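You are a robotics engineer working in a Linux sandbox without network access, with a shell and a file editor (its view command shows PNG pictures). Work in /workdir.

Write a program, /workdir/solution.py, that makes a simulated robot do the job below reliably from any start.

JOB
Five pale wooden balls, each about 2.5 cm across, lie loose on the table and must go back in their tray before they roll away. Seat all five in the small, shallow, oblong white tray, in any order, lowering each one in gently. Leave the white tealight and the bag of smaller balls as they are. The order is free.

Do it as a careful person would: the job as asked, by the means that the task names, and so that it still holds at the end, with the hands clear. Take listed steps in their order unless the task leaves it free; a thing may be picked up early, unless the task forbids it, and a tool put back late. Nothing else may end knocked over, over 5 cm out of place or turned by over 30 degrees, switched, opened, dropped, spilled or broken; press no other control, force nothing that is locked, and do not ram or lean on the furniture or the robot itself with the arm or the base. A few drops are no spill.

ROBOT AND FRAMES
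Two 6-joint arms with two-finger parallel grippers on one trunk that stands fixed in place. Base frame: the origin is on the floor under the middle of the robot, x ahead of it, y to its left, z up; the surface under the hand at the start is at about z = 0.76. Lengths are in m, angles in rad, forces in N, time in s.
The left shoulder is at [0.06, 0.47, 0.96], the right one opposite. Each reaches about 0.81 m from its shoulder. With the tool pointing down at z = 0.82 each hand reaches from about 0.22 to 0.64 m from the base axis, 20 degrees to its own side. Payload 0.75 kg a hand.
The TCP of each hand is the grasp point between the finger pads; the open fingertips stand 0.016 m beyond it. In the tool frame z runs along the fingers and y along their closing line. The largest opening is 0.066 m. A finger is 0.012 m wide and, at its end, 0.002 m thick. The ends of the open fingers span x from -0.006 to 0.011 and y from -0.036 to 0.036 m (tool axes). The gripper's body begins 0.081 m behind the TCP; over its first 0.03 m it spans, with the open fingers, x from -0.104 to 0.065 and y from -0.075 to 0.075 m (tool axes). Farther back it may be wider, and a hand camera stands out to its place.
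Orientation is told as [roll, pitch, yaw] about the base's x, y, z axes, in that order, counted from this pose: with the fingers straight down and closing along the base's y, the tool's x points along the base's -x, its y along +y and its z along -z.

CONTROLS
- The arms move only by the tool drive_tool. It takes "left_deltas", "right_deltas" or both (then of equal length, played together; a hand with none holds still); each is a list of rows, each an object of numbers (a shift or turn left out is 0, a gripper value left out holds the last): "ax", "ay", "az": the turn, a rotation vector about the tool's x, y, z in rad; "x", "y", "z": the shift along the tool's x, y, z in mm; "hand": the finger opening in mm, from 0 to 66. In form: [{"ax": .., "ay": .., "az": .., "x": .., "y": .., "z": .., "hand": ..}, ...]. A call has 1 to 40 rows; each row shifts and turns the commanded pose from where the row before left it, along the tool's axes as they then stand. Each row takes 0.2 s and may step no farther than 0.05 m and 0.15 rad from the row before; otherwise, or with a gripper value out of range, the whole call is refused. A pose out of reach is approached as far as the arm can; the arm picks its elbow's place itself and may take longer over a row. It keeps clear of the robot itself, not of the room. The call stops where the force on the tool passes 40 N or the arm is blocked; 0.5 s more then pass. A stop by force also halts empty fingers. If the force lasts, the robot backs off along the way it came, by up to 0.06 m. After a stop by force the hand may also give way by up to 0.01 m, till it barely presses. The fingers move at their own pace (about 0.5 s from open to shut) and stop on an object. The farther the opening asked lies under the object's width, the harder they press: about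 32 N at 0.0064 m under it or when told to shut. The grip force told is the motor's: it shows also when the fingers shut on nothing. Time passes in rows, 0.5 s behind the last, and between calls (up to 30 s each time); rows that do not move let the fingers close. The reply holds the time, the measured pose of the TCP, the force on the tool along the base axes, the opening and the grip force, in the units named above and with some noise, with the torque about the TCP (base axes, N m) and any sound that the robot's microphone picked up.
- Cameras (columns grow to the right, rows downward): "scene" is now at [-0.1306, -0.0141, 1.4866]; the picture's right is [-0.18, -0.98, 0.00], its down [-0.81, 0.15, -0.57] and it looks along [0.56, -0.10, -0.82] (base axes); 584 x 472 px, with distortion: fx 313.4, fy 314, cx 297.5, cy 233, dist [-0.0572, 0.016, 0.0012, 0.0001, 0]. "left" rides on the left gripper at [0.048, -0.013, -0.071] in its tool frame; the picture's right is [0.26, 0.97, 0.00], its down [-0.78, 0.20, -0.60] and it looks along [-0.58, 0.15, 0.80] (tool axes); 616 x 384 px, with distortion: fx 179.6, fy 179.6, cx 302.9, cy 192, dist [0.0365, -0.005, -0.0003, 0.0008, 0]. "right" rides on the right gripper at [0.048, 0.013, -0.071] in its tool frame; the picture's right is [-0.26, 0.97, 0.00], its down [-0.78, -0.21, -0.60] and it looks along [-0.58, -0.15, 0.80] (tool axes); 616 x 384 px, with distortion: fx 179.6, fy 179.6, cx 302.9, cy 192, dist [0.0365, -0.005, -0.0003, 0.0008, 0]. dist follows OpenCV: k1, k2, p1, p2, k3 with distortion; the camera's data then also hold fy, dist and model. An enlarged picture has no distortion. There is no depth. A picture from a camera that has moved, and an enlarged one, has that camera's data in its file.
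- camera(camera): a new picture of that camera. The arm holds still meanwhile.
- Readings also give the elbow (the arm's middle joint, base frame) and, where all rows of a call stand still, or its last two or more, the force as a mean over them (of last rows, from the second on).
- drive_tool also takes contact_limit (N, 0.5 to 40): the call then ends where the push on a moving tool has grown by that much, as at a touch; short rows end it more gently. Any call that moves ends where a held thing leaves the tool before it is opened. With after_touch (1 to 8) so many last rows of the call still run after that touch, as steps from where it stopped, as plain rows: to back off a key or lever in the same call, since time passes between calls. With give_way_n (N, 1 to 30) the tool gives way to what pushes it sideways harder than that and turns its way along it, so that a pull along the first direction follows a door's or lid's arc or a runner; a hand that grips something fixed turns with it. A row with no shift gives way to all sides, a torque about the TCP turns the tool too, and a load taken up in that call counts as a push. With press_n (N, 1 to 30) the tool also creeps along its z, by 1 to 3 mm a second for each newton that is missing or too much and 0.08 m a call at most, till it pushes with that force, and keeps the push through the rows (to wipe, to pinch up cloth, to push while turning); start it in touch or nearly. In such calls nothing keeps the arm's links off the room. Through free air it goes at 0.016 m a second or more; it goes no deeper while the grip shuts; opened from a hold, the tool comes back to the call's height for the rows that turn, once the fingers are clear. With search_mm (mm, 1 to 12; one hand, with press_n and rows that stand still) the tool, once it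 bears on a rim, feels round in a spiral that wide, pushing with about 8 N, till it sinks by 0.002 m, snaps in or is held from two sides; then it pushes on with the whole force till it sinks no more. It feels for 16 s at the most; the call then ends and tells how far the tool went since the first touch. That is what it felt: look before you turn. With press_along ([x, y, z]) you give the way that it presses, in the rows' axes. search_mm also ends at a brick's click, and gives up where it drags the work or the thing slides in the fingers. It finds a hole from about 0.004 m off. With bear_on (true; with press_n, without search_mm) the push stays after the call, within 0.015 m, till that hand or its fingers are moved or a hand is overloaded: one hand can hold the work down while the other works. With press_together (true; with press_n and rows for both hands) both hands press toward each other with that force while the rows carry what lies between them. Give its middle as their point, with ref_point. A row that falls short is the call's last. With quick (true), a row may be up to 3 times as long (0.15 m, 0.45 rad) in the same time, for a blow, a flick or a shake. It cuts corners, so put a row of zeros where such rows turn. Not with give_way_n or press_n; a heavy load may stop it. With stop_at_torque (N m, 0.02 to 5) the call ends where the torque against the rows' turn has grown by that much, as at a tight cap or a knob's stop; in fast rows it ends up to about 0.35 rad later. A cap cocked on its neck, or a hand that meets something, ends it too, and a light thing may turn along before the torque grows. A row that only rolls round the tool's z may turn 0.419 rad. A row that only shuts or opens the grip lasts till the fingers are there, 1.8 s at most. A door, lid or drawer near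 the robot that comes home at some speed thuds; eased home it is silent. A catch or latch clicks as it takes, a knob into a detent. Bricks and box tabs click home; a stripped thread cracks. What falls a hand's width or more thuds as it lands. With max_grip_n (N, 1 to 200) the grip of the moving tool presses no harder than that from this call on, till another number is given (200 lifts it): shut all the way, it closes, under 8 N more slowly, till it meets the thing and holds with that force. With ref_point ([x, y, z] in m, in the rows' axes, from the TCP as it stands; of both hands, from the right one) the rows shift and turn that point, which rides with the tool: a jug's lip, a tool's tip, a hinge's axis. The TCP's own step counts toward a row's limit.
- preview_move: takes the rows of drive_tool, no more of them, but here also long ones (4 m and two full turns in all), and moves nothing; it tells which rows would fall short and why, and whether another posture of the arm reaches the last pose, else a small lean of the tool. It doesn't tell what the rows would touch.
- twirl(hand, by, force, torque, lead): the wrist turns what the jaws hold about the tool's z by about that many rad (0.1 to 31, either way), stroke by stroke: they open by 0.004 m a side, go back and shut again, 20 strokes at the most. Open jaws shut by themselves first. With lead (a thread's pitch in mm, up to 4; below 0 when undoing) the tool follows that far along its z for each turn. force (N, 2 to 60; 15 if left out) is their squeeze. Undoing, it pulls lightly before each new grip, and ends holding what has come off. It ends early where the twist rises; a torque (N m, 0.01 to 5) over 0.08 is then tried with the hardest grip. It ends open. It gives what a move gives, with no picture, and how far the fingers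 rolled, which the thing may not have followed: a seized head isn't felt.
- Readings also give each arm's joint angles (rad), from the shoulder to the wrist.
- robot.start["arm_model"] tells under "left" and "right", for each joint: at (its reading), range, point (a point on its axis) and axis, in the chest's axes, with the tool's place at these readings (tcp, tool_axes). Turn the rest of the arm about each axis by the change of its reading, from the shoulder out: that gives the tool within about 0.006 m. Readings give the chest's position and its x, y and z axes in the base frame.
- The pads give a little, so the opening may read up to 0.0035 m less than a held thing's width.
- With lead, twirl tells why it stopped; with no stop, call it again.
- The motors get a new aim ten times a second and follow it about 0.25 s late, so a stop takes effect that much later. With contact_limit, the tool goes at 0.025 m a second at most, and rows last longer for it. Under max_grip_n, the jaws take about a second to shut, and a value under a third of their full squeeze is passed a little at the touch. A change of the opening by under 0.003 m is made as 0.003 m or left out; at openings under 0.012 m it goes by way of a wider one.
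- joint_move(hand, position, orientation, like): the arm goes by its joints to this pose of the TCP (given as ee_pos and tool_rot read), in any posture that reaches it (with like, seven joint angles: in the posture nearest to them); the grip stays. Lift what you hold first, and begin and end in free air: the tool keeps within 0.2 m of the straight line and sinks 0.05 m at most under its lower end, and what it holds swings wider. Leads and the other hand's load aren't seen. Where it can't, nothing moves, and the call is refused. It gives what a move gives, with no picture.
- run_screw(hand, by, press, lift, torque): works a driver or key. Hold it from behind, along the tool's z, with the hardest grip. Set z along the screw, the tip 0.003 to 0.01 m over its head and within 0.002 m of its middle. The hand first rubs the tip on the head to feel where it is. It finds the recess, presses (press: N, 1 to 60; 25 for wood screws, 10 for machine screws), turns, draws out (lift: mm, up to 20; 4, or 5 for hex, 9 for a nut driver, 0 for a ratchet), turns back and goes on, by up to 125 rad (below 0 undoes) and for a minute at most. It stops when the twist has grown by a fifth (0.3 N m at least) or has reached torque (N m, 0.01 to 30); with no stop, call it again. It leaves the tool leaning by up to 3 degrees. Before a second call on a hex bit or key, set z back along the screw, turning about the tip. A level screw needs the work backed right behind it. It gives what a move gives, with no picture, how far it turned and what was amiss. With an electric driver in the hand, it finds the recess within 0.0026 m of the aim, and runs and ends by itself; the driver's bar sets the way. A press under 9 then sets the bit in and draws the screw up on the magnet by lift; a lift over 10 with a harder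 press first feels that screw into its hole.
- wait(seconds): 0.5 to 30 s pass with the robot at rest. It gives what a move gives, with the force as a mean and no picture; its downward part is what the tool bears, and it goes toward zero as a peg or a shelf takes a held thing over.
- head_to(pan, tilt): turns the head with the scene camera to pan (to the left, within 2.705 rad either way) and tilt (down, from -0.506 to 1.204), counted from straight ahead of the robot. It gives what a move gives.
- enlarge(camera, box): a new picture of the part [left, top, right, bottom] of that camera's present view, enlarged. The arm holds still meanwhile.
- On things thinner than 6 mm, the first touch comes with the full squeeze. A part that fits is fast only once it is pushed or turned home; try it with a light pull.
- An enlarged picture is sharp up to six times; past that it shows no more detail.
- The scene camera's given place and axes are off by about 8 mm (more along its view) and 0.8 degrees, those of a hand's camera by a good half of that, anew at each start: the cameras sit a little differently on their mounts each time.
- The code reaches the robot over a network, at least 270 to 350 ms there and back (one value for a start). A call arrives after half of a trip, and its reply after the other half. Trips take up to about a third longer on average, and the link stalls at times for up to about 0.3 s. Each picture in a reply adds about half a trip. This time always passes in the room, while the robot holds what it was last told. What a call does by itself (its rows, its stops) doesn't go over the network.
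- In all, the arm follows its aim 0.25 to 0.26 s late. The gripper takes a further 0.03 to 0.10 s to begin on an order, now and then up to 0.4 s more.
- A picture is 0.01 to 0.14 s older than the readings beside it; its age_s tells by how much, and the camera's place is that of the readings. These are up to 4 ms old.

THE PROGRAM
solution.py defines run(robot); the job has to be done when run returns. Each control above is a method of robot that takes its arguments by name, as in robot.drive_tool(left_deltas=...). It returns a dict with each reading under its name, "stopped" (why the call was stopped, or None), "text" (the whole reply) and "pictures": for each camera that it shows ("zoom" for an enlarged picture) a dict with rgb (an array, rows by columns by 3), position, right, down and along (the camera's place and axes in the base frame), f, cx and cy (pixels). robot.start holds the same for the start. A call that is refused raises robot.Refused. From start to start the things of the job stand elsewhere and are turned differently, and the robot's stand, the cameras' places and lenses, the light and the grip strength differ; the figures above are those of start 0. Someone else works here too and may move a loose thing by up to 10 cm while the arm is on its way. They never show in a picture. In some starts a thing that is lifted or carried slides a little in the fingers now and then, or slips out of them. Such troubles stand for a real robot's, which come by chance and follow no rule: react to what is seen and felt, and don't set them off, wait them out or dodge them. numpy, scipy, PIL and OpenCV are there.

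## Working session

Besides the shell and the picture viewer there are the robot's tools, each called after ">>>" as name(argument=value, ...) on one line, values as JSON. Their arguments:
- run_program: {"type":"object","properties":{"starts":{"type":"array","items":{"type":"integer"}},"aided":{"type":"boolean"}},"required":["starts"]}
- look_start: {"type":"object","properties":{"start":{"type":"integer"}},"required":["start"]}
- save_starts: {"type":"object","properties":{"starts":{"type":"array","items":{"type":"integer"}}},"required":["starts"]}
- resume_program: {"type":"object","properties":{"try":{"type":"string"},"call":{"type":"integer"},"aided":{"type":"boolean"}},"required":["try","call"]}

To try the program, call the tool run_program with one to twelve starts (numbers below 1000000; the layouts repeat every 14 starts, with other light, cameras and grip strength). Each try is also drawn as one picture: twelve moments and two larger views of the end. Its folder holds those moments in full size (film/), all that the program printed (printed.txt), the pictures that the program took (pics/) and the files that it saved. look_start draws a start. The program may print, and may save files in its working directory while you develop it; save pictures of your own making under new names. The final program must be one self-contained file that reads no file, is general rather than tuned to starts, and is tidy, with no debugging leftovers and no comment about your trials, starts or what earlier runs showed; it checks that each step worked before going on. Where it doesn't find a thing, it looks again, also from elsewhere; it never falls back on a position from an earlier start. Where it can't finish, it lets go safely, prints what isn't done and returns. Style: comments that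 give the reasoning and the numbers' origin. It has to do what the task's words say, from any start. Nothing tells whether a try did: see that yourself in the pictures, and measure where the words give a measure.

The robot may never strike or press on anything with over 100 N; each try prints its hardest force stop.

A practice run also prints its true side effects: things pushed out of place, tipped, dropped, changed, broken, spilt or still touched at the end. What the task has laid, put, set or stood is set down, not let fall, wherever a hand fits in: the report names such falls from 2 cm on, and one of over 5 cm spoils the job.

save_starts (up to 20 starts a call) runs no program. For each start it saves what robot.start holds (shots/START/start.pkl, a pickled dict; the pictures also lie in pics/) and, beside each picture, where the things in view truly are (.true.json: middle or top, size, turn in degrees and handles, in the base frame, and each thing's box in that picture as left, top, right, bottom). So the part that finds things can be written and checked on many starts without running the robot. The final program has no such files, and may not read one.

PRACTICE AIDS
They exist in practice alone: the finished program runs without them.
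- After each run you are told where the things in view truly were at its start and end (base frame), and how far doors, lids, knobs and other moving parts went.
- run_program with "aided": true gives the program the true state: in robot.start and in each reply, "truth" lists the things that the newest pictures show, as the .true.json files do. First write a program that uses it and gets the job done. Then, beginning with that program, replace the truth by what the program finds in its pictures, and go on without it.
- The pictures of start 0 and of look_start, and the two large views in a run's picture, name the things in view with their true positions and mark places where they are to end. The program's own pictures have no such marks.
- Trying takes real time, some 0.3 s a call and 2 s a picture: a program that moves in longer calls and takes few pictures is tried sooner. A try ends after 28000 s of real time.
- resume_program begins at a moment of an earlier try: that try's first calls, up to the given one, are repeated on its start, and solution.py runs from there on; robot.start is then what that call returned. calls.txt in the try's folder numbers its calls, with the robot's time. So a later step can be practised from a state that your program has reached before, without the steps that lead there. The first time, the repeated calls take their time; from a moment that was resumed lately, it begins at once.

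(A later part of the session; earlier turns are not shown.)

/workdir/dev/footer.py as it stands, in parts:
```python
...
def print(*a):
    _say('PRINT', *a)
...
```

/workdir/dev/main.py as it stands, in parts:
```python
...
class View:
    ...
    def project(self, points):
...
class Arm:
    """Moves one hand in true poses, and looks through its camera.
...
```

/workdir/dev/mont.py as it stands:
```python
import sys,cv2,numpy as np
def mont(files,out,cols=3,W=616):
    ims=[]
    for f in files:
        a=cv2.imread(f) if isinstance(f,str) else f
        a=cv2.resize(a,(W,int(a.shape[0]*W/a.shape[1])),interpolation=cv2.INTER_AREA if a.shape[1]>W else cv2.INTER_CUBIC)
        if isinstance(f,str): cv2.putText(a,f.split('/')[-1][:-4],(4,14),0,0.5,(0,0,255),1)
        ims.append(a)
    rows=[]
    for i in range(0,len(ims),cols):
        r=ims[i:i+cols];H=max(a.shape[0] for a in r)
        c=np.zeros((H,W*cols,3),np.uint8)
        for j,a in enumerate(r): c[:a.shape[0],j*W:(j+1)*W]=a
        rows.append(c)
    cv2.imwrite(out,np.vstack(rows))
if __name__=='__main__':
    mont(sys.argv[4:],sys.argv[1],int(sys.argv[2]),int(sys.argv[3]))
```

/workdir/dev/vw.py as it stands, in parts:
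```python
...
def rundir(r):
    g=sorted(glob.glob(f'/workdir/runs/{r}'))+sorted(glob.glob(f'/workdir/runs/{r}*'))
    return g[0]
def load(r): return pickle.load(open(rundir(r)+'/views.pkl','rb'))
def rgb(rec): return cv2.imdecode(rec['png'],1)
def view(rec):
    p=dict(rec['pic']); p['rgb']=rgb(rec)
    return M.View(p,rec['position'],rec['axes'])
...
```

```bash
cd /workdir; sed -n 285,560p dev/main.py
```

```text
            found.append(ball)
    balls = []
    for ball in sorted(found, key=lambda b: -b.arc):
        place = view.at_height(ball.centre, middle[2])
        if all(flat_distance(place, view.at_height(b.centre, middle[2])) > 1.5 * BALL_R for b in balls):
            balls.append(ball)
    return balls


def find_tealight(view, middle, reach):
    """The best white disc of a tealight's size, as (score of 1 at most, centre of its top)."""
    step = 0.001
    steps = np.arange(-reach, reach, step)
    grid = grid_of(middle[0] + steps, middle[1] + steps, TEALIGHT_TOP)
    light = view.sample(view.light, grid)
    score = np.zeros(light.shape)
    angles = np.arange(24) * 2 * np.pi / 24
    for spoke in np.stack([np.cos(angles), np.sin(angles)], axis=1):
        inner, outer = (np.roll(light, -np.round(spoke * (TEALIGHT_R + d) / step).astype(int), (0, 1))
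                        for d in (-0.003, 0.002))
        score += np.nan_to_num(np.tanh((inner - outer) / 0.06)) / len(angles)
    best = np.unravel_index(score.argmax(), score.shape)
    return score[best], grid[best]


def rim_points(spacing):
    """Points on the straight parts of the rim in the tray's frame, their normals and sides (0, 1: ends)."""
    points, normals, sides = [], [], []
    for side, (axis, sign) in enumerate([(0, 1), (0, -1), (1, 1), (1, -1)]):
        normal, tangent = sign * np.eye(3)[axis], np.eye(3)[1 - axis]
        half = TRAY_HALF[1 - axis] - TRAY_CORNER
        for along in np.linspace(-half, half, int(2 * half / spacing) + 1):
            points.append(normal * (TRAY_HALF[axis] - TRAY_WALL / 2) + along * tangent)
            normals.append(normal)
            sides.append(side)
    return np.array(points), np.array(normals), np.array(sides)


def rim_evidence(inner, top, outer, seen_from_outside):
    """How much the light at three points across a wall speaks for a rim, from -1 to 1.

    The tray is as white as the table, but the top of its rim is lit, while the wall shades
    one side of itself or both. A wall seen from outside has another such edge at its foot,
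    so there only the shade within the tray counts. A step of 20 % is clear evidence.
    """
    over_outer = np.where(seen_from_outside, np.minimum(top - outer, 0), top - outer)
    return np.tanh((top - inner + over_outer) / 0.2)


def search_tray(view, middle, reach, yaws):
    """The pose within reach of a point that fits the rim best, as (score of 1 at most, Tray)."""
    step = max(0.001, reach / 120)
    pad = int(np.linalg.norm(TRAY_HALF) / step) + 1
    steps = np.arange(-reach - pad * step, reach + pad * step, step)
    grid = grid_of(middle[0] + steps, middle[1] + steps, middle[2])
    light = view.sample(view.light, grid).astype(np.float32)
    points, _, sides = rim_points(0.008)
    size = len(grid) - 2 * pad
    best = (-1, None)
    for yaw in yaws:
        turn = turn_about(yaw * UP)
        offsets = np.round(points @ turn.T / step).astype(int)[:, :2] + pad
        per_side = []
        for axis, normal in enumerate(turn.T[:2]):
            di, dj = normal[:2] * TRAY_WALL / step
            behind, ahead = (cv2.warpAffine(light, np.array([[1, 0, k * dj], [0, 1, k * di]]), light.shape)
                             for k in (1, -1))
            to_camera = (view.position - grid) @ normal
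            for side, found in enumerate([rim_evidence(behind, light, ahead, to_camera > 0),
                                          rim_evidence(ahead, light, behind, to_camera < 0)], 2 * axis):
                found = np.nan_to_num(found)
                per_side.append(np.mean([found[i:i + size, j:j + size] for i, j in offsets[sides == side]], axis=0))
        # The maximum gives each side a cell of play. The roots favour four fair sides over
        # two perfect ones, such as a sheet's corner.
        per_side = ndimage.maximum_filter(per_side, (1, 2, 2))
        score = np.sqrt(np.maximum(per_side, 0) + 0.02).mean(axis=0) ** 2
        i, j = np.unravel_index(score.argmax(), score.shape)
        if score[i, j] > best[0]:
            best = (score[i, j], Tray(grid[i + pad, j + pad], yaw))
    return best


def refine_tray(view, tray, play):
    """Fit the rim closely. Returns the Tray and, for each side, the evidence at its seen points.

    play is how far x, y, z and yaw are expected to be off; it holds what the view leaves open.
    """
    points, normals, sides = rim_points(0.004)

    def posed(change):
        shift = change * play
        return Tray(tray.centre + shift[:3], tray.yaw + shift[3])

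    def evidence(change):
        trial = posed(change)
        rim, outward = trial.to_base(points), normals @ turn_about(trial.yaw * UP).T
        light = view.sample(view.light, np.stack([rim - TRAY_WALL * outward, rim, rim + TRAY_WALL * outward]))
        return rim_evidence(*light, np.sum(outward * (view.position - rim), axis=1) > 0)

    change = minimize(lambda c: c @ c - np.nansum(evidence(c)), np.zeros(4), method="Nelder-Mead",
                      options=dict(initial_simplex=np.vstack([np.zeros(4), 0.3 * np.eye(4)]), xatol=0.02, fatol=0.05)).x
    found = evidence(change)
    return posed(change), [found[(sides == side) & np.isfinite(found)] for side in range(4)]


def fit_tray(view, guess, reach, z_play):
    """The tray within reach of a guess, and whether an end and whether a long side are clearly seen."""
    yaws = guess.yaw + np.radians(range(-10, 11, 2)) * (1 if reach > 0.01 else 0.4)
    tray, evidence = refine_tray(view, search_tray(view, guess.centre, reach, yaws)[1], [0.004, 0.004, z_play, 0.03])
    clear = np.array([len(side) >= 5 and side.mean() > 0.45 for side in evidence])
    return tray, clear.reshape(2, 2).any(axis=1)


def balls_by_tray(view, tray):
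    """Where balls lie in the tray or close beside it, at the height of its floor."""
    middle = tray.centre + (BALL_Z + TRAY_FLOOR - RIM_Z) * UP
    return [view.at_height(ball.centre, middle[2]) for ball in find_balls(view, middle, 0.09, tray, 0.15)]


def locate_camera(view, opening):
    """A hand camera's true place from a view of its fingertips, all in tool axes. None if unclear.

    The camera's axes are good to half a degree, but its place can be over a centimetre off.
    Two corners a known opening apart give four equations for the three coordinates.
    """
    corners = np.array([[PAD_X + TIP_HALF_WIDTH, side * opening / 2, TIP_Z] for side in (-1, 1)])
    # 0 on a finger, whether black or shiny, and 1 on the table, whether in sun or shade.
    light = np.clip((view.raw_light - np.percentile(view.raw_light, 80) + 0.9) / 0.5, 0, 1)
    radius = int(0.05 * view.f[0])  # half the width of a finger's end
    offsets = np.stack(np.meshgrid(*[np.arange(-radius, radius + 1.0)] * 2), axis=-1)
    reach = np.linalg.norm(offsets, axis=-1)
    disc = (reach > 2) & (reach <= radius)
    found = []
    for side, corner in zip((-1, 1), corners):
        # Look for a dark wedge between the finger's outer edge and its end, with light all
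        # round it: the darkest of six sectors counts, or any straight edge would do.
        edges = [unit(view.project(corner + 0.001 * np.array(way)) - view.project(corner))
                 for way in ([FINGER_FLARE, side * FINGER_SLOPE, -1], [-1, 0, 0])]
        inward = unit(edges[0] + edges[1])
        half = np.arccos(inward @ edges[0])
        angle = np.arctan2(offsets @ [-inward[1], inward[0]], offsets @ inward)
        inside = disc & (np.abs(angle) < half - 0.15)
        sector = np.digitize(angle % (2 * np.pi), np.linspace(half + 0.2, 2 * np.pi - half - 0.2, 7))
        means = [cv2.filter2D(light, -1, mask / mask.sum())[radius:-radius, radius:-radius]
                 for mask in [inside] + [disc & (sector == k) for k in range(1, 7)]]
        score = (np.min(means[1:], axis=0) + np.mean(means[1:], axis=0)) / 2 - means[0]
        row, col = np.unravel_index(score.argmax(), score.shape)
        if score[row, col] < 0.5:
            return None
        patch = np.exp(view.raw_light[row:row + 2 * radius + 1, col:col + 2 * radius + 1])
        dark = patch < (np.median(patch[inside]) + np.percentile(patch[disc & ~inside], 30)) / 2
        labels, _ = ndimage.label(dark)
        finger = offsets[labels == np.bincount(labels[inside & dark], minlength=1).argmax()]
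        # The corner is the wedge's farthest point up and toward the other finger.
        out = finger @ unit(np.array([-side * 0.8, -1.0]))
        found.append(finger[out > out.max() - 0.8].mean(axis=0) + [col + radius, row + radius])
    fit = least_squares(lambda shift: (view.project(corners - shift) - found).ravel(), np.zeros(3))
    if np.abs(fit.fun).max() > 0.008 * view.f[0] or np.linalg.norm(fit.x) > 0.035:
        return None
    return view.position + fit.x


# ---------------------------------------------------------------- one arm

def row(shift, turn=(0, 0, 0)):
    """A row for drive_tool from a shift and a turn in tool axes."""
    return dict(zip(("x", "y", "z", "ax", "ay", "az"), map(float, (*shift * 1000, *turn))))


class Arm:
    """Moves one hand in true poses, and looks through its camera.

    The hand truly stands turned by some degrees against its reading, about the wrist and
    much the same at neighbouring places. That turn is `twist`; it is measured at each pick.
    """

    def __init__(self, robot, side):
        self.robot, self.side = robot, side
        self.reply = robot.start
        self.model = robot.start["arm_model"][side]
        self.shoulder = np.add(robot.start["chest position"], self.model["point"][1])
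        self.outward = np.sign(self.shoulder[1])
        self.twist = np.eye(3)
        self.ways = np.zeros(len(JOINT_LAG))  # which way each joint last turned
        self.held = None  # centre of the ball in the fingers, in tool axes
        self.table_rise = 0.0  # how much higher than TABLE_Z this hand last saw the table
        picture = robot.start["pictures"][side]
        position, axes = self.reading()
        self.lens = View(picture, axes.T @ (picture["position"] - position), axes.T @ camera_axes(picture))
        self.calibrated = False

    def reading(self):
        return (np.array(self.reply[self.side + "_ee_pos"]),
                Rotation.from_euler("xyz", self.reply[self.side + "_tool_rot"]).as_matrix() @ DOWNWARD)

    def opening(self):
        return self.reply[self.side + "_gripper_width"]

    @staticmethod
    def swing(twist, read_axes):
        """How far a twist about the wrist carries the TCP, beyond what it does to an upright hand."""
        return (twist - np.eye(3)) @ (read_axes[:, 2] + UP) * WRIST_TO_TCP

    def pose(self):
        position, axes = self.reading()
        return position + self.swing(self.twist, axes), self.twist @ axes

    def as_read(self, position, axes):
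        read_axes = self.twist.T @ axes
        return position - self.swing(self.twist, read_axes), read_axes

    def strain(self, positions, axes):
        """Cost of standing there: 0 with the elbow well bent, infinite with it or the wrist straight."""
        positions, axes = self.as_read(positions, axes)
        to_wrist = positions - WRIST_TO_TCP * axes[:, 2] - self.shoulder
        span = np.linalg.norm(to_wrist, axis=-1, keepdims=True)
        line = to_wrist / span
        elbow = to_wrist / 2 + unit(UP - line * line[..., 2:]) * np.sqrt(np.maximum(LINK ** 2 - span ** 2 / 4, 0))
        bent_wrist = unit(to_wrist - elbow) @ axes[:, 2] < np.cos(0.3)
        stretch = np.maximum(span[..., 0] - WRIST_EASY, 0) / (WRIST_REACH - WRIST_EASY)
        return np.where((stretch < 1) & (span[..., 0] > 0.15) & bent_wrist, 2 * stretch ** 2, np.inf)

    def jacobian(self, angles):
        """How the TCP shifts and turns (rows) with each joint (columns), by arm_model."""
        turn, shift, axes, points = np.eye(3), np.zeros(3), [], []
        for axis, point, change in zip(self.model["axis"], self.model["point"], angles - self.model["at"]):
            axes.append(turn @ axis)
            points.append(turn @ point + shift)
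            turn = turn @ turn_about(np.multiply(axis, change))
            shift = points[-1] - turn @ point
        return np.hstack([np.cross(axes, turn @ self.model["tcp"] + shift - points), axes]).T

    def command_for(self, position, axes, jacobian):
        """The pose to command so that friction leaves the hand at this one, as read."""
        lags = JOINT_LAG * self.ways
        if self.ways[1] < 0:
            lags[1] = -LIFTING_LAG_PER_M * np.linalg.norm(jacobian[:3, 0])
        lag = jacobian @ lags
        return position + lag[:3], turn_about(lag[3:]) @ axes

    def drive(self, rows, **options):
        self.reply = self.robot.drive_tool(**{self.side + "_deltas": rows}, **options)
        if self.held is not None and self.opening() < 1.4 * BALL_R:
            self.held = None
        return self.reply["stopped"]

    def move(self, position, axes, step=TRAVEL_STEP):
        """Go straight to a pose. Returns why the hand did not get there, or None.

        A joint that turns back stands still till its command has crossed the whole lag,
        which would swing the hand aside by up to 1 cm and drop it by up to 3. So wherever
        a joint turns back, an extra row takes up its lag first.
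        """
        goal, goal_axes = self.as_read(position, axes)
        here, here_axes = self.reading()
        way = np.append(goal - here, turn_vector(goal_axes @ here_axes.T))
        # Slow moves turn slowly too; 0.12 rad a row stays under drive_tool's limit.
        count = int(max(np.linalg.norm(way[:3]) / step, np.linalg.norm(way[3:]) / min(0.12, 6 * step))) + 1
        angles = np.array(self.reply[self.side + "_joint angles"])
        jacobian = self.jacobian(angles)
        commands = [self.command_for(here, here_axes, jacobian)]
        for _ in range(count):
            rates = np.linalg.lstsq(jacobian, way, rcond=0.01)[0]
            turning_back = (np.abs(rates) > 0.002) & (np.sign(rates) != self.ways)  # less is a reading's step
            if turning_back.any():
                self.ways[turning_back] = np.sign(rates[turning_back])
                commands.append(self.command_for(here, here_axes, jacobian))
            angles = angles + rates / count
            jacobian = self.jacobian(angles)
            here, here_axes = here + way[:3] / count, turn_about(way[3:] / count) @ here_axes
            commands.append(self.command_for(here, here_axes, jacobian))
        rows = [row((end - start) @ start_axes, turn_vector(start_axes.T @ end_axes))
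                for (start, start_axes), (end, end_axes) in zip(commands, commands[1:])]
        for first in range(0, len(rows), 40):
            stopped = self.drive(rows[first:first + 40])
            if stopped:
```

```bash
cd /workdir; sed -n 560,800p dev/main.py
```

```text
            if stopped:
                self.ways[:] = 0  # a stop puts the command where the hand is
                return stopped
        return "it fell short" if np.linalg.norm(self.reading()[0] - goal) > 0.03 else None

    def go(self, position, axes, step=TRAVEL_STEP):
        """A move that has to arrive, with whatever the hand held."""
        holding = self.held is not None
        stopped = self.move(position, axes, step)
        if holding and self.held is None:
            raise Miss("the ball slipped out of the fingers")
        if stopped:
            raise Miss(f"the {self.side} hand did not arrive: {stopped}")

    def open_to(self, opening):
        self.held = None
        self.drive([{"hand": opening * 1000}])

    def rise(self, z, step):
        position, axes = self.pose()
        if position[2] < z:
            self.move(position + (z - position[2]) * UP, axes, step)

    def park(self):
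        """Up and out to the side, from where the arm hides nothing of the table's middle."""
        self.rise(TABLE_Z + 0.11, 2 * SINK_STEP)
        for _ in range(2):
            if not self.move(self.shoulder + [0.24, 0.02 * self.outward, 0.04], self.twist @ DOWNWARD):
                break

    def picture(self, point=None, half_width=None):
        """The camera's whole picture, or an enlarged one round a point in tool axes."""
        if point is None:
            return self.robot.camera(camera=self.side)["pictures"][self.side]
        box = self.lens.box_round(point, half_width)
        return self.robot.enlarge(camera=self.side, box=box)["pictures"]["zoom"]

    def look(self, point=None, half_width=None):
        """The same as a View in the base frame, round a point in the base frame."""
        position, axes = self.pose()
        picture = self.picture(None if point is None else (point - position) @ axes, half_width)
        return View(picture, position + axes @ self.lens.position, axes @ self.lens.axes)

    def calibrate(self):
        """Place the camera by the fingertips, seen against the table's bare front, till two views agree."""
        places = []
        for y, opening in zip((0.33, 0.3, 0.27, 0.24, 0.21, 0.18), (0.066, 0.044, 0.055) * 2):
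            self.go(np.array([0.29, y * self.outward, TABLE_Z + 0.12]), DOWNWARD)
            self.open_to(opening)
            picture = self.picture(np.array([PAD_X, 0, TIP_Z]), 0.07)
            place = locate_camera(View(picture, self.lens.position, self.lens.axes), self.opening())
            if place is None:
                continue
            for other in places:
                if np.linalg.norm(place - other) < 0.0015:
                    self.lens.position, self.calibrated = (place + other) / 2, True
                    return
            places.append(place)
        raise Miss(f"the {self.side} camera does not show the fingertips clearly")

    def learn_twist(self, sightings):
        """Update the twist so that views of one resting ball from several poses agree.

        Each sighting is (position as read, axes as read, ball in tool axes).
        """
        before = turn_vector(self.twist)

        def misfit(change):
            twist = turn_about(before + change)
            places = np.array([position + self.swing(twist, axes) + twist @ axes @ ball
                               for position, axes, ball in sightings])
            # A sighting is good to about 0.7 mm; the twist may have changed by some degrees.
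            return np.append((places - places.mean(axis=0)) / 0.0007, change / 0.07)

        self.twist = turn_about(before + least_squares(misfit, np.zeros(3), loss="soft_l1").x)


# ---------------------------------------------------------------- planning

def finger_points(opening, depth):
    """Corners of both fingers' ends from a ball's centre that lies `depth` behind the tips."""
    return np.array([[x * (TIP_HALF_WIDTH + FINGER_FLARE * back), side * (opening / 2 + out), depth - back]
                     for back in np.arange(0, 0.033, 0.008) for x in (-1, 0, 1) for side in (-1, 1)
                     for out in (0, TIP_THICKNESS + FINGER_SLOPE * back)])


def grip_depth(axes):
    """How far the tips may pass a lying ball's centre and stay 2.5 mm off the table: 6 to 9 mm."""
    lowest_corner = -(finger_points(PICK_OPENING, 0) @ axes.T)[:, 2].min()
    return np.clip((BALL_R - 0.0025 - lowest_corner) / -axes[2, 2], 0.006, 0.009)


def grasp_point(ball, axes):
    """Where the TCP stands when the pads hold a lying ball in their middle."""
    return ball - axes @ [PAD_X, 0, TIP_Z - grip_depth(axes)]


def clearances(centres, axes, opening, tray, spheres):
    """Least gaps to the tray's walls and to the spheres when the hand comes down round a ball."""
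    points = centres[:, None] + finger_points(opening, grip_depth(axes)) @ axes.T
    to_wall = np.full(len(centres), np.inf)
    if tray is not None:
        own_side = np.sign(tray.outside_by(centres))[:, None]
        beside = own_side * (tray.outside_by(points) + TRAY_WALL / 2) - TRAY_WALL / 2
        above = points[..., 2] - tray.centre[2]
        to_wall = np.where(above > 0, np.maximum(beside, above), beside).min(axis=1)
    to_sphere = np.full(len(centres), np.inf)
    for centre, radius in spheres:
        apart = points - centre
        apart[..., 2] = np.maximum(apart[..., 2], 0)  # lower points have come down past its middle
        to_sphere = np.minimum(to_sphere, np.linalg.norm(apart, axis=-1).min(axis=1) - radius)
    return to_wall, to_sphere


def hand_poses(arm, point):
    """Tool axes worth trying at a point, each with a cost.

    Leaning the fingers away from the shoulder adds reach, and 10 degrees of it lift the
    hand's far side over bowls and the like. Much more brings the camera down to the rim.
    A lean across the closing line would put one fingertip lower than the other.
    """
    away = unit((point - arm.shoulder) * [1, 1, 0])
    for lean in range(-10, 31, 5):
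        for spin in range(-90, 91, 15):
            axes = (turn_about(np.radians(lean) * np.cross(away, UP))
                    @ turn_about((np.arctan2(away[1], away[0]) + np.radians(spin)) * UP) @ DOWNWARD)
            roll = np.degrees(np.arcsin(axes[2, 1]))
            yield axes, ((lean - 10) / 8) ** 2 + (roll / 7) ** 2 + (spin / 60) ** 2


def shortfall(gap, wanted):
    """Cost of a gap under the wanted one: the square of the mm that are missing."""
    return (1000 * np.maximum(wanted - gap, 0)) ** 2


def plan_pick(arm, ball, table):
    """(cost, tool axes) for grasping a ball; the cost is infinite out of reach."""
    best = (np.inf, None)
    for axes, cost in hand_poses(arm, ball):
        if cost < best[0]:
            cost += arm.strain(ball + np.outer([0, 0.085], UP), axes).max()
        if cost < best[0]:
            gaps = clearances(ball[None], axes, PICK_OPENING, table.tray, table.obstacles(but=ball))
            cost += 0.3 * shortfall(min(gaps)[0], 0.008)
        if cost < best[0]:
            best = (cost, axes)
    return best


def plan_seat(arm, table, near=None):
    """(cost, tool axes, ball centre) for the best free place in the tray, with axes near the given ones."""
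    best, tray = (np.inf, None, None), table.tray
    if tray is None:
        return best
    spots = tray.to_base(grid_of(np.linspace(-0.056, 0.056, 29), np.linspace(-0.018, 0.018, 7),
                                 BALL_Z + TRAY_FLOOR - RIM_Z).reshape(-1, 3))
    own_wall = -tray.outside_by(spots) - TRAY_WALL - BALL_R
    own_gap = np.min([flat_distance(spots, ball) - 2 * BALL_R for ball in table.seated] or [own_wall + 1], axis=0)
    # Filling the ends first leaves the middle in one piece for the last balls.
    inward = 200 * (0.056 - np.abs(tray.to_local(spots)[:, 0]))
    for axes, cost in hand_poses(arm, tray.centre):
        if near is not None:
            cost += 10 * np.linalg.norm(turn_vector(axes.T @ near))
        if cost >= best[0] or np.isinf(arm.strain(lookout(tray, axes), axes)):
            continue
        to_wall, to_ball = clearances(spots, axes, RELEASE_OPENING, tray, [(ball, BALL_R) for ball in table.seated])
        # A ball that is brushed only rolls aside, so the walls get the wider berth.
        costs = (cost + inward + arm.strain(spots + CARRY_GAP * UP, axes)
                 + shortfall(np.minimum(to_wall, own_wall), 0.006) + 0.4 * shortfall(np.minimum(to_ball, own_gap), 0.004))
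        if costs.min() < best[0]:
            best = (costs.min(), axes, spots[costs.argmin()])
    return best


def lookout(tray, axes):
    """Where to hold a ball over the tray so that its near corner lies in the 6 cm that the camera sees."""
    back = unit(axes[:, 0] * [1, 1, 0])
    extent = np.abs(tray.to_local(tray.centre + back)[:2]) @ TRAY_HALF
    return tray.centre + max(extent - 0.04, 0) * back + (BALL_Z + CARRY_GAP - RIM_Z) * UP


def plan_rest(arm, taker, table):
    """(tool axes, ball centre) for a free place on the table that both arms reach, or Nones."""
    # From 8 cm inside the table's near edge to where the things at its back begin.
    spots = grid_of(np.arange(0.30, 0.46, 0.02), np.arange(-0.3, 0.31, 0.02), BALL_Z).reshape(-1, 3)
    room = np.min([flat_distance(spots, centre) - radius for centre, radius in table.obstacles()]
                  + [table.tray.outside_by(spots) if table.tray else np.ones(len(spots))], axis=0)
    span = np.maximum(flat_distance(spots, arm.shoulder), flat_distance(spots, taker.shoulder))
    # Up to 0.58 m from the shoulder a hand needs no more than its usual lean.
    costs = 0.02 * shortfall(room, 0.06) + 0.005 * shortfall(-span, -0.58) + 0.002 * shortfall(spots[:, 0], 0.36)
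    for spot in spots[np.argsort(costs)[:10]]:
        axes = plan_pick(arm, spot, table)[1]
        if axes is not None:
            return axes, spot
    return None, None


# ---------------------------------------------------------------- the job

class Job:
    def __init__(self, robot):
        self.robot = robot
        self.arms = [Arm(robot, side) for side in ("left", "right")]
        self.head = None  # the scene camera's whole view
        self.landmarks = []  # (arm, place by the head camera, how far from there the arm saw it)
        self.failures = []  # (arm, place) of each attempt that went wrong

    # -- surveying

    def look_by_head(self, point, half_width):
        return View(self.robot.enlarge(camera="scene", box=self.head.box_round(point, half_width))["pictures"]["zoom"])

    def look_by_hand(self, point, half_width):
        """The same from the nearer hand, which sees behind things and into the tray."""
        arm = min(self.arms, key=lambda one: flat_distance(point, one.shoulder))
        shift = self.offset(arm, point)
        axes = plan_pick(arm, point + shift, Table())[1]
        if axes is None:
            return self.look_by_head(point, half_width)
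        # What lies 15 cm ahead of the TCP is in the middle of the view above the fingers.
        arm.move(point + shift - 0.15 * axes[:, 2], axes)
        view = arm.look(point + shift, half_width)
        view.position = view.position - shift
        arm.park()
        return view

    def survey(self, look, tiles):
        """Look over the table in overlapping pictures, given as (x, y, half width)."""
        table, trays, tealights, sightings = Table(), [], [], []
        for x, y, half_width in tiles:
            middle = np.array([x, y, BALL_Z])
            view = look(middle, half_width)
            trays.append(search_tray(view, np.array([x, y, RIM_Z]), 0.18, np.radians(range(0, 180, 3))))
            tealights.append(find_tealight(view, middle, 0.22))
            sightings += [(ball.arc, view.at_height(ball.centre, BALL_Z)) for ball in find_balls(view, middle, 0.27)]
        # A whole rim scores 0.8, veins and shadows up to 0.2.
        score, tray = max(trays, key=lambda found: found[0])
        if score > 0.35:
            view = look(tray.centre, 0.13)
            table.tray = fit_tray(view, tray, 0.02, 0)[0]
            places = balls_by_tray(view, table.tray)
```

```bash
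cd /workdir; grep -E "sight_tray|^lower|choose|PRINT|learn_twist|^survey" runs/009_start5/log.txt | head -70 | cut -c1-330
```

```text
survey [v7] tray ([451.7, 2.4], 97.5) loose [[383.3, 175.4], [482.5, 150.7], [352.9, -50.6], [379.8, -314.7], [432.0, -242.5]] seated [] tea [ 0.354 -0.14   0.775]
choose [v7] ('left', [383.3, 175.4, 772.5], None)
learn_twist [v12] [-4.3  2.7  3.3]
sight_tray [v16] [ True  True] vs expected [-1.1, 3.2, -0.0] -1.9 err [1.1, 2.0, -4.1] -2.4 ev [(10, 1.0), (9, 0.51), (14, 1.0), (22, 0.92)] balls []
sight_tray [v17] [ True  True] vs expected [-1.2, -0.3, -0.3] -0.1 err [-0.1, 1.7, -4.4] -2.5 ev [(13, 0.98), (0, 0), (10, 1.0), (21, 0.93)] balls []
lower [v18] at [443.9, 55.4, 771.9] lean 5 roll 2
survey [v23] tray ([447.6, 2.3], 97.7) loose [[482.5, 150.7], [352.8, -50.6], [379.8, -314.6], [432.0, -242.5]] seated [[52.9, -2.5]] tea [ 0.354 -0.14   0.775]
choose [v23] ('right', [352.8, -50.6, 772.5], None)
learn_twist [v28] [-2.9 -5.9  4.2]
sight_tray [v32] [ True  True] vs expected [-2.0, 0.5, 1.0] 0.2 err [-1.3, -1.2, 0.7] -0.1 ev [(0, 0), (12, 0.85), (12, 1.0), (14, 0.85)] balls []
sight_tray [v33] [ True  True] vs expected [0.4, -0.0, 0.4] -0.5 err [-0.8, -1.2, 1.1] -0.6 ev [(0, 0), (12, 0.52), (9, 1.0), (10, 0.79)] balls []
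lower [v34] at [450.8, -50.8, 775.7] lean 5 roll -4
survey [v39] tray ([444.8, 1.8], 96.9) loose [[482.5, 150.7], [379.8, -314.6], [432.0, -242.5]] seated [[-50.9, -6.9], [53.1, -4.0]] tea [ 0.354 -0.141  0.775]
choose [v39] ('right', [379.8, -314.6, 772.5], None)
learn_twist [v42] [-5.  -3.4  9.3]
sight_tray [v46] [ True  True] vs expected [-7.2, 0.1, -1.5] 4.9 err [-8.2, -0.6, -2.2] 4.8 ev [(9, 0.97), (15, 0.95), (28, 0.99), (7, 0.47)] balls [[-49.9, -7.0]]
sight_tray [v47] [ True  True] vs expected [1.3, 0.3, 1.2] 0.5 err [-6.9, -0.3, -1.0] 5.3 ev [(10, 0.99), (9, 0.85), (29, 0.96), (12, 0.43)] balls [[-50.4, -7.0]]
lower [v48] at [424.1, 22.9, 775.3] lean 15 roll 4
survey [v53] tray ([447.5, -1.0], 96.6) loose [[482.5, 150.7], [432.0, -242.6]] seated [[-48.7, -5.7], [55.3, -2.3], [26.7, 10.9]] tea [ 0.354 -0.141  0.775]
choose [v53] ('right', [432.0, -242.6, 772.5], None)
learn_twist [v56] [-5.2 -3.4 10.6]
sight_tray [v60] [False  True] vs expected [-8.7, -10.5, -0.4] 7.0 err [-10.1, -12.1, -2.0] 6.7 ev [(0, 0), (15, 0.44), (22, 0.75), (17, 0.29)] balls [[-35.7, -4.8]]
PRINT Looking again: the tray is no longer where it was.
survey [v65] tray ([447.5, -1.1], 96.7) loose [[482.5, 150.7]] seated [[-48.6, -5.6], [55.4, -2.4], [26.7, 10.9]] tea [ 0.353 -0.14   0.775]
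sight_tray [v66] [False  True] vs expected [-8.2, -10.3, -0.4] 6.6 err [-9.6, -11.9, -1.9] 6.3 ev [(0, 0), (15, 0.39), (22, 0.92), (16, 0.22)] balls [[-35.5, -4.4]]
PRINT Looking again: the tray is no longer where it was.
survey [v71] tray ([447.5, -1.1], 96.7) loose [[482.5, 150.8]] seated [[-48.7, -5.6], [55.4, -2.4], [26.7, 10.9]] tea [ 0.353 -0.14   0.775]
sight_tray [v72] [False  True] vs expected [-8.3, -10.4, -0.8] 7.5 err [-9.7, -12.0, -2.3] 7.2 ev [(0, 0), (15, 0.4), (22, 0.8), (17, 0.33)] balls [[-35.4, -4.1]]
PRINT Looking again: the tray is no longer where it was.
survey [v77] tray ([447.5, -1.1], 96.7) loose [[482.5, 150.7]] seated [[-48.6, -5.6], [55.4, -2.4], [26.8, 10.8]] tea [ 0.353 -0.14   0.775]
lower [v78] at [356.6, -219.3, 771.0] lean 10 roll -0
survey [v83] tray ([447.5, -1.0], 96.6) loose [[482.5, 150.7], [364.0, -216.9]] seated [[-48.7, -5.7], [55.3, -2.4], [26.6, 10.9]] tea [ 0.354 -0.14   0.775]
choose [v83] ('right', [364.0, -216.9, 772.5], None)
learn_twist [v86] [-3.9 -3.7 11.6]
sight_tray [v93] [ True  True] vs expected [-10.0, -8.4, 0.5] 6.5 err [-11.4, -10.0, -0.3] 6.1 ev [(0, 0), (15, 0.51), (23, 0.89), (20, 0.09)] balls [[-36.4, -5.8]]
sight_tray [v94] [ True  True] vs expected [0.2, 7.3, 0.4] 0.7 err [-11.2, -2.6, 0.1] 6.8 ev [(0, 0), (14, 0.99), (30, 0.9), (15, 0.69)] balls [[-47.5, -6.1]]
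lower [v95] at [441.6, -10.0, 775.1] lean 10 roll -3
survey [v100] tray ([446.2, 2.5], 96.8) loose [[482.5, 150.7]] seated [[-10.0, -7.0], [-50.9, -6.3], [54.9, -4.3], [50.9, 20.8]] tea [ 0.354 -0.141  0.775]
choose [v100] ('left', [482.5, 150.7, 772.5], None)
learn_twist [v103] [-5.5  1.7  3.9]
sight_tray [v107] [False  True] vs expected [3.2, 6.8, 0.3] 2.6 err [3.7, 8.9, -3.4] 2.4 ev [(15, 0.16), (4, 0.0), (5, 0.6), (22, 0.39)] balls [[-20.0, -4.4], [46.2, -4.8], [44.5, 18.4]]
PRINT Looking again: the tray is no longer where it was.
survey [v112] tray ([446.2, 2.4], 96.8) loose [] seated [[-10.0, -7.0], [-50.8, -6.2], [54.9, -4.4], [51.0, 20.7]] tea [ 0.354 -0.141  0.775]
sight_tray [v113] [False  True] vs expected [3.1, 7.3, 0.1] 2.7 err [3.7, 9.4, -3.6] 2.5 ev [(15, 0.17), (3, -0.0), (6, 0.6), (21, 0.37)] balls [[-20.4, -4.2], [45.8, -4.9]]
PRINT Looking again: the tray is no longer where it was.
survey [v118] tray ([446.2, 2.4], 96.8) loose [] seated [[-10.0, -7.0], [-50.8, -6.3], [54.9, -4.4], [50.9, 20.8]] tea [ 0.354 -0.141  0.775]
sight_tray [v119] [ True False] vs expected [3.4, -0.1, 0.2] 1.7 err [4.0, 1.9, -3.4] 1.5 ev [(5, 0.98), (1, 0.61), (3, 1.0), (21, 0.43)] balls [[54.0, -4.3], [50.6, 18.5], [-11.8, -4.4]]
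PRINT Looking again: the tray is no longer where it was.
survey [v124] tray ([446.2, 2.4], 96.9) loose [] seated [[-10.0, -7.0], [-50.8, -6.3], [55.0, -4.5], [51.0, 20.8]] tea [ 0.354 -0.141  0.775]
lower [v125] at [459.5, 298.4, 768.8] lean 10 roll 0
survey [v130] tray ([446.2, 2.4], 96.8) loose [[465.4, 300.8]] seated [[-10.0, -7.1], [-50.8, -6.3], [55.0, -4.4], [50.9, 20.5]] tea [ 0.354 -0.14   0.775]
choose [v130] ('left', [465.4, 300.8, 772.5], None)
learn_twist [v133] [-6.3  0.7  3. ]
sight_tray [v137] [False False] vs expected [1.9, 3.4, -0.6] -2.3 err [2.5, 5.5, -3.8] -2.5 ev [(15, 0.24), (1, 0.55), (4, 1.0), (22, 0.22)] balls [[-18.8, -9.5], [48.4, -4.2]]
PRINT Looking again: the tray is no longer where it was.
survey [v142] tray ([446.2, 2.4], 96.8) loose [] seated [[-10.0, -7.1], [-50.9, -6.3], [54.9, -4.4], [50.9, 20.7]] tea [ 0.354 -0.14   0.775]
sight_tray [v143] [ True False] vs expected [3.8, -1.7, 0.2] 0.8 err [4.4, 0.4, -2.9] 0.5 ev [(5, 0.98), (1, 0.13), (4, 1.0), (21, 0.18)] balls [[-12.5, -4.6]]
PRINT Looking again: the tray is no longer where it was.
survey [v148] tray ([446.2, 2.4], 96.9) loose [] seated [[-10.0, -7.0], [-50.9, -6.3], [54.9, -4.4], [51.0, 20.8]] tea [ 0.354 -0.14   0.775]
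sight_tray [v149] [ True False] vs expected [6.0, -2.2, 0.3] 2.5 err [6.6, -0.2, -2.9] 2.4 ev [(5, 0.92), (2, 0.48), (3, 1.0), (21, 0.22)] balls [[-13.0, -3.4]]
PRINT Looking again: the tray is no longer where it was.
survey [v154] tray ([446.2, 2.4], 96.8) loose [] seated [[-10.0, -7.1], [-50.9, -6.3], [54.9, -4.4], [51.0, 20.5]] tea [ 0.353 -0.14   0.775]
lower [v155] at [456.0, 296.1, 769.3] lean 10 roll 0
survey [v160] tray ([446.1, 2.4], 96.8) loose [[461.8, 299.8]] seated [[-10.0, -7.1], [-50.9, -6.3], [54.9, -4.4], [50.9, 20.8]] tea [ 0.354 -0.14   0.775]
choose [v160] ('left', [461.8, 299.8, 772.5], None)
learn_twist [v163] [-6.   0.3  4.4]
sight_tray [v167] [False False] vs expected [-10.8, 16.6, -0.0] 8.0 err [-10.2, 18.7, -3.4] 7.8 ev [(15, 0.08), (3, 0.59), (21, 0.05), (23, 0.16)] balls [[-34.9, -15.7], [31.9, -21.6]]
PRINT Looking again: the tray is no longer where it was.
survey [v172] tray ([446.2, 2.4], 96.8) loose [] seated [[-10.0, -7.1], [-50.8, -6.3], [54.9, -4.4], [51.0, 20.7]] tea [ 0.354 -0.14   0.775]
sight_tray [v173] [ True False] vs expected [2.7, 0.8, 0.1] -1.5 err [3.2, 2.9, -3.3] -1.7 ev [(6, 0.99), (1, 0.19), (4, 0.99), (21, 0.16)] balls [[-14.1, -9.4], [52.6, -4.0]]
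```

```bash
cd /workdir/dev; python3 vw.py 009_start5 46 60 94 107 119 167
```

```text
(no output)
```

View /workdir/tmp.png

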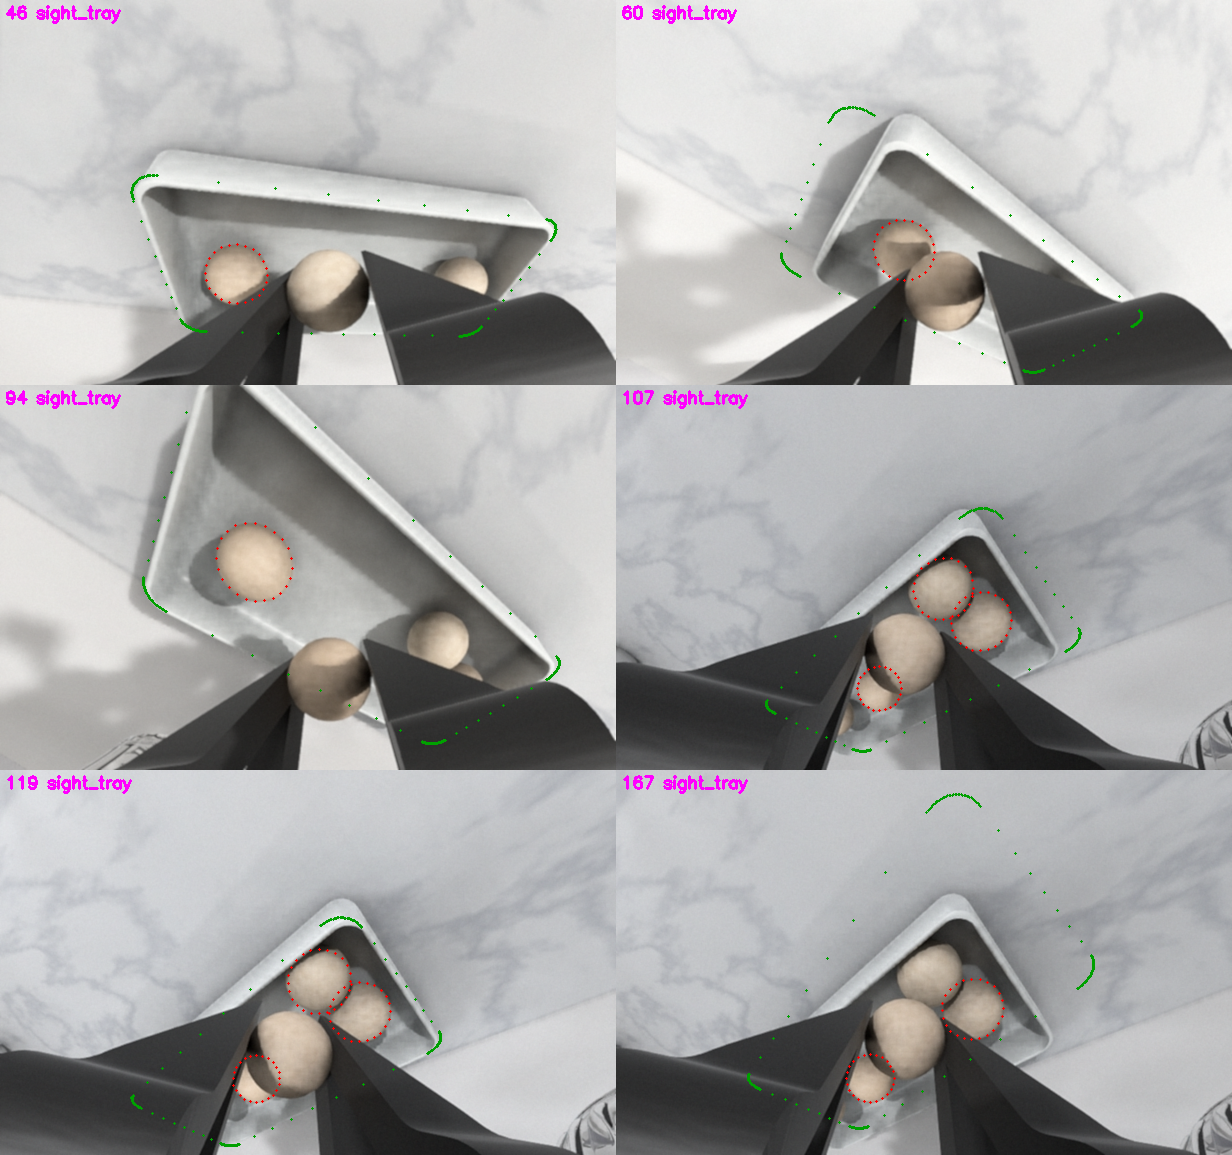

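```bash
cd /workdir/dev; cat > t11.py <<'EOF'
from vw import *
V=load('009_start5')
ims=[]
for i in (46,60,107,167):
    v=view(V[i]); im=np.ascontiguousarray(rgb(V[i])[...,::-1]); m=np.isnan(v.light)
    im[m]=(im[m]*0.5+np.array([0,0,120])).astype(np.uint8)
    ims.append(im)
mont(ims,'/workdir/tmp.png',2,616)
print(V[60].keys(), V[60]['pic'].keys(), V[60]['truth'].keys())
EOF
python3 t11.py
```

```text
dict_keys(['pic', 'png', 'position', 'axes', 'stack', 'truth', 'calls']) dict_keys(['position', 'right', 'down', 'along', 'f', 'cx', 'cy', 'age_s']) dict_keys(['raw', 'balls', 'ball tray', 'tealight', 'n'])
```

View /workdir/tmp.png

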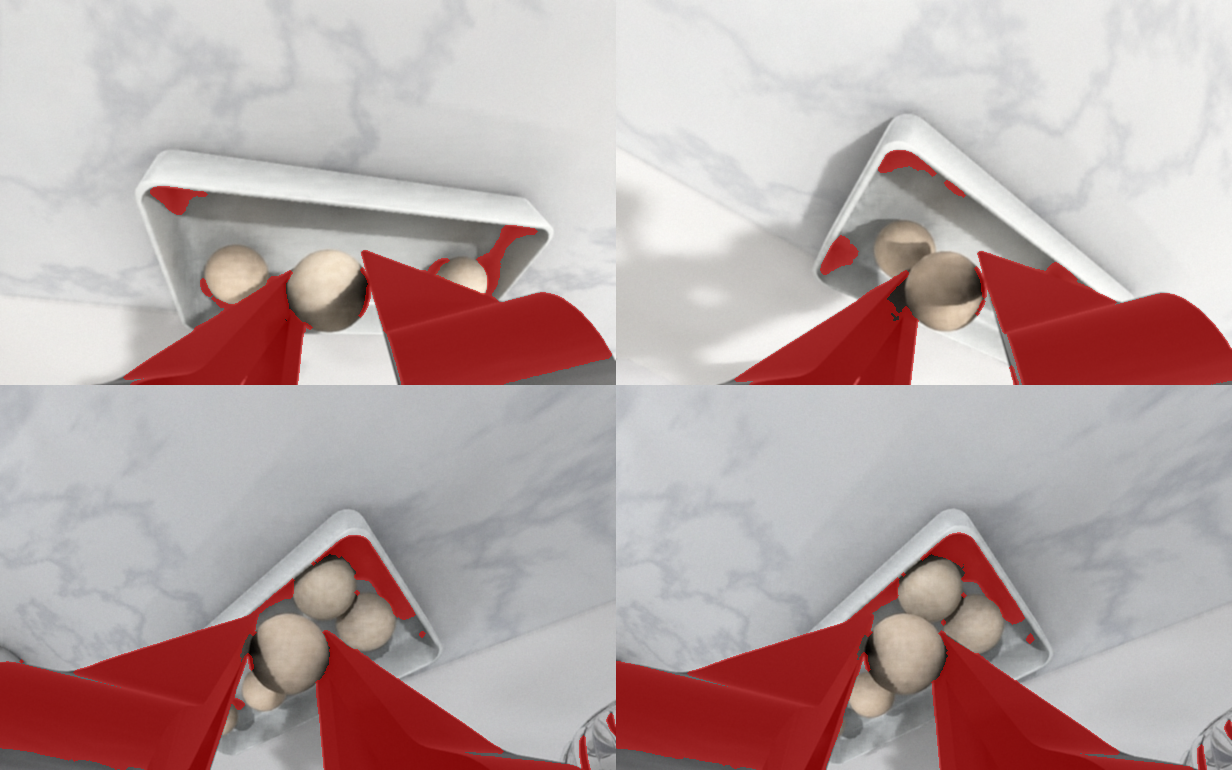

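```bash
cd /workdir/dev; grep -E "^calibrate" ../runs/009_start5/log.txt; cat > t12.py <<'EOF'
from vw import *
import pickle
V=load('009_start5')
st=pickle.load(open('/workdir/shots/5/start.pkl','rb'))
class R: start=st
import re
cal={l.split("'")[1]:np.array(eval(l[l.index('[',l.index('True')):l.rindex(']')+1]))/1000 for l in open(rundir('009_start5')+'/log.txt') if l.startswith('calibrate')}
ims=[]
for i,side,op in ((46,'right',.0235),(60,'right',.0235),(107,'left',.0235),(12,'left',.044),(28,'right',.044),(15,'left',.044)):
    a=M.Arm(R,side); v=view(V[i]); im=np.ascontiguousarray(rgb(V[i])[...,::-1])
    axes=v.axes@a.lens.axes.T; pos=v.position-axes@cal[side]
    for s in (-1,1):
        P=np.array([[M.PAD_X+x*(M.TIP_HALF_WIDTH+M.FINGER_FLARE*back), s*(op/2+out), M.TIP_Z-back] for back in np.arange(0,0.081,0.01) for x in (-1,1) for out in (0,M.TIP_THICKNESS+M.FINGER_SLOPE*back)])
        px=v.project(pos+P@axes.T)
        for p in px: cv2.circle(im,tuple(int(x) for x in p),2,(0,0,255),-1)
        h=cv2.convexHull(px.astype(np.int32)); cv2.polylines(im,[h],True,(0,200,0),1)
    ims.append(im)
mont(ims,'/workdir/tmp.png',2,616)
EOF
python3 t12.py
```

```text
calibrate [v9] ('left', True, [47.8, -12.4, -67.4])
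calibrate [v25] ('right', True, [49.5, 19.7, -73.6])
```

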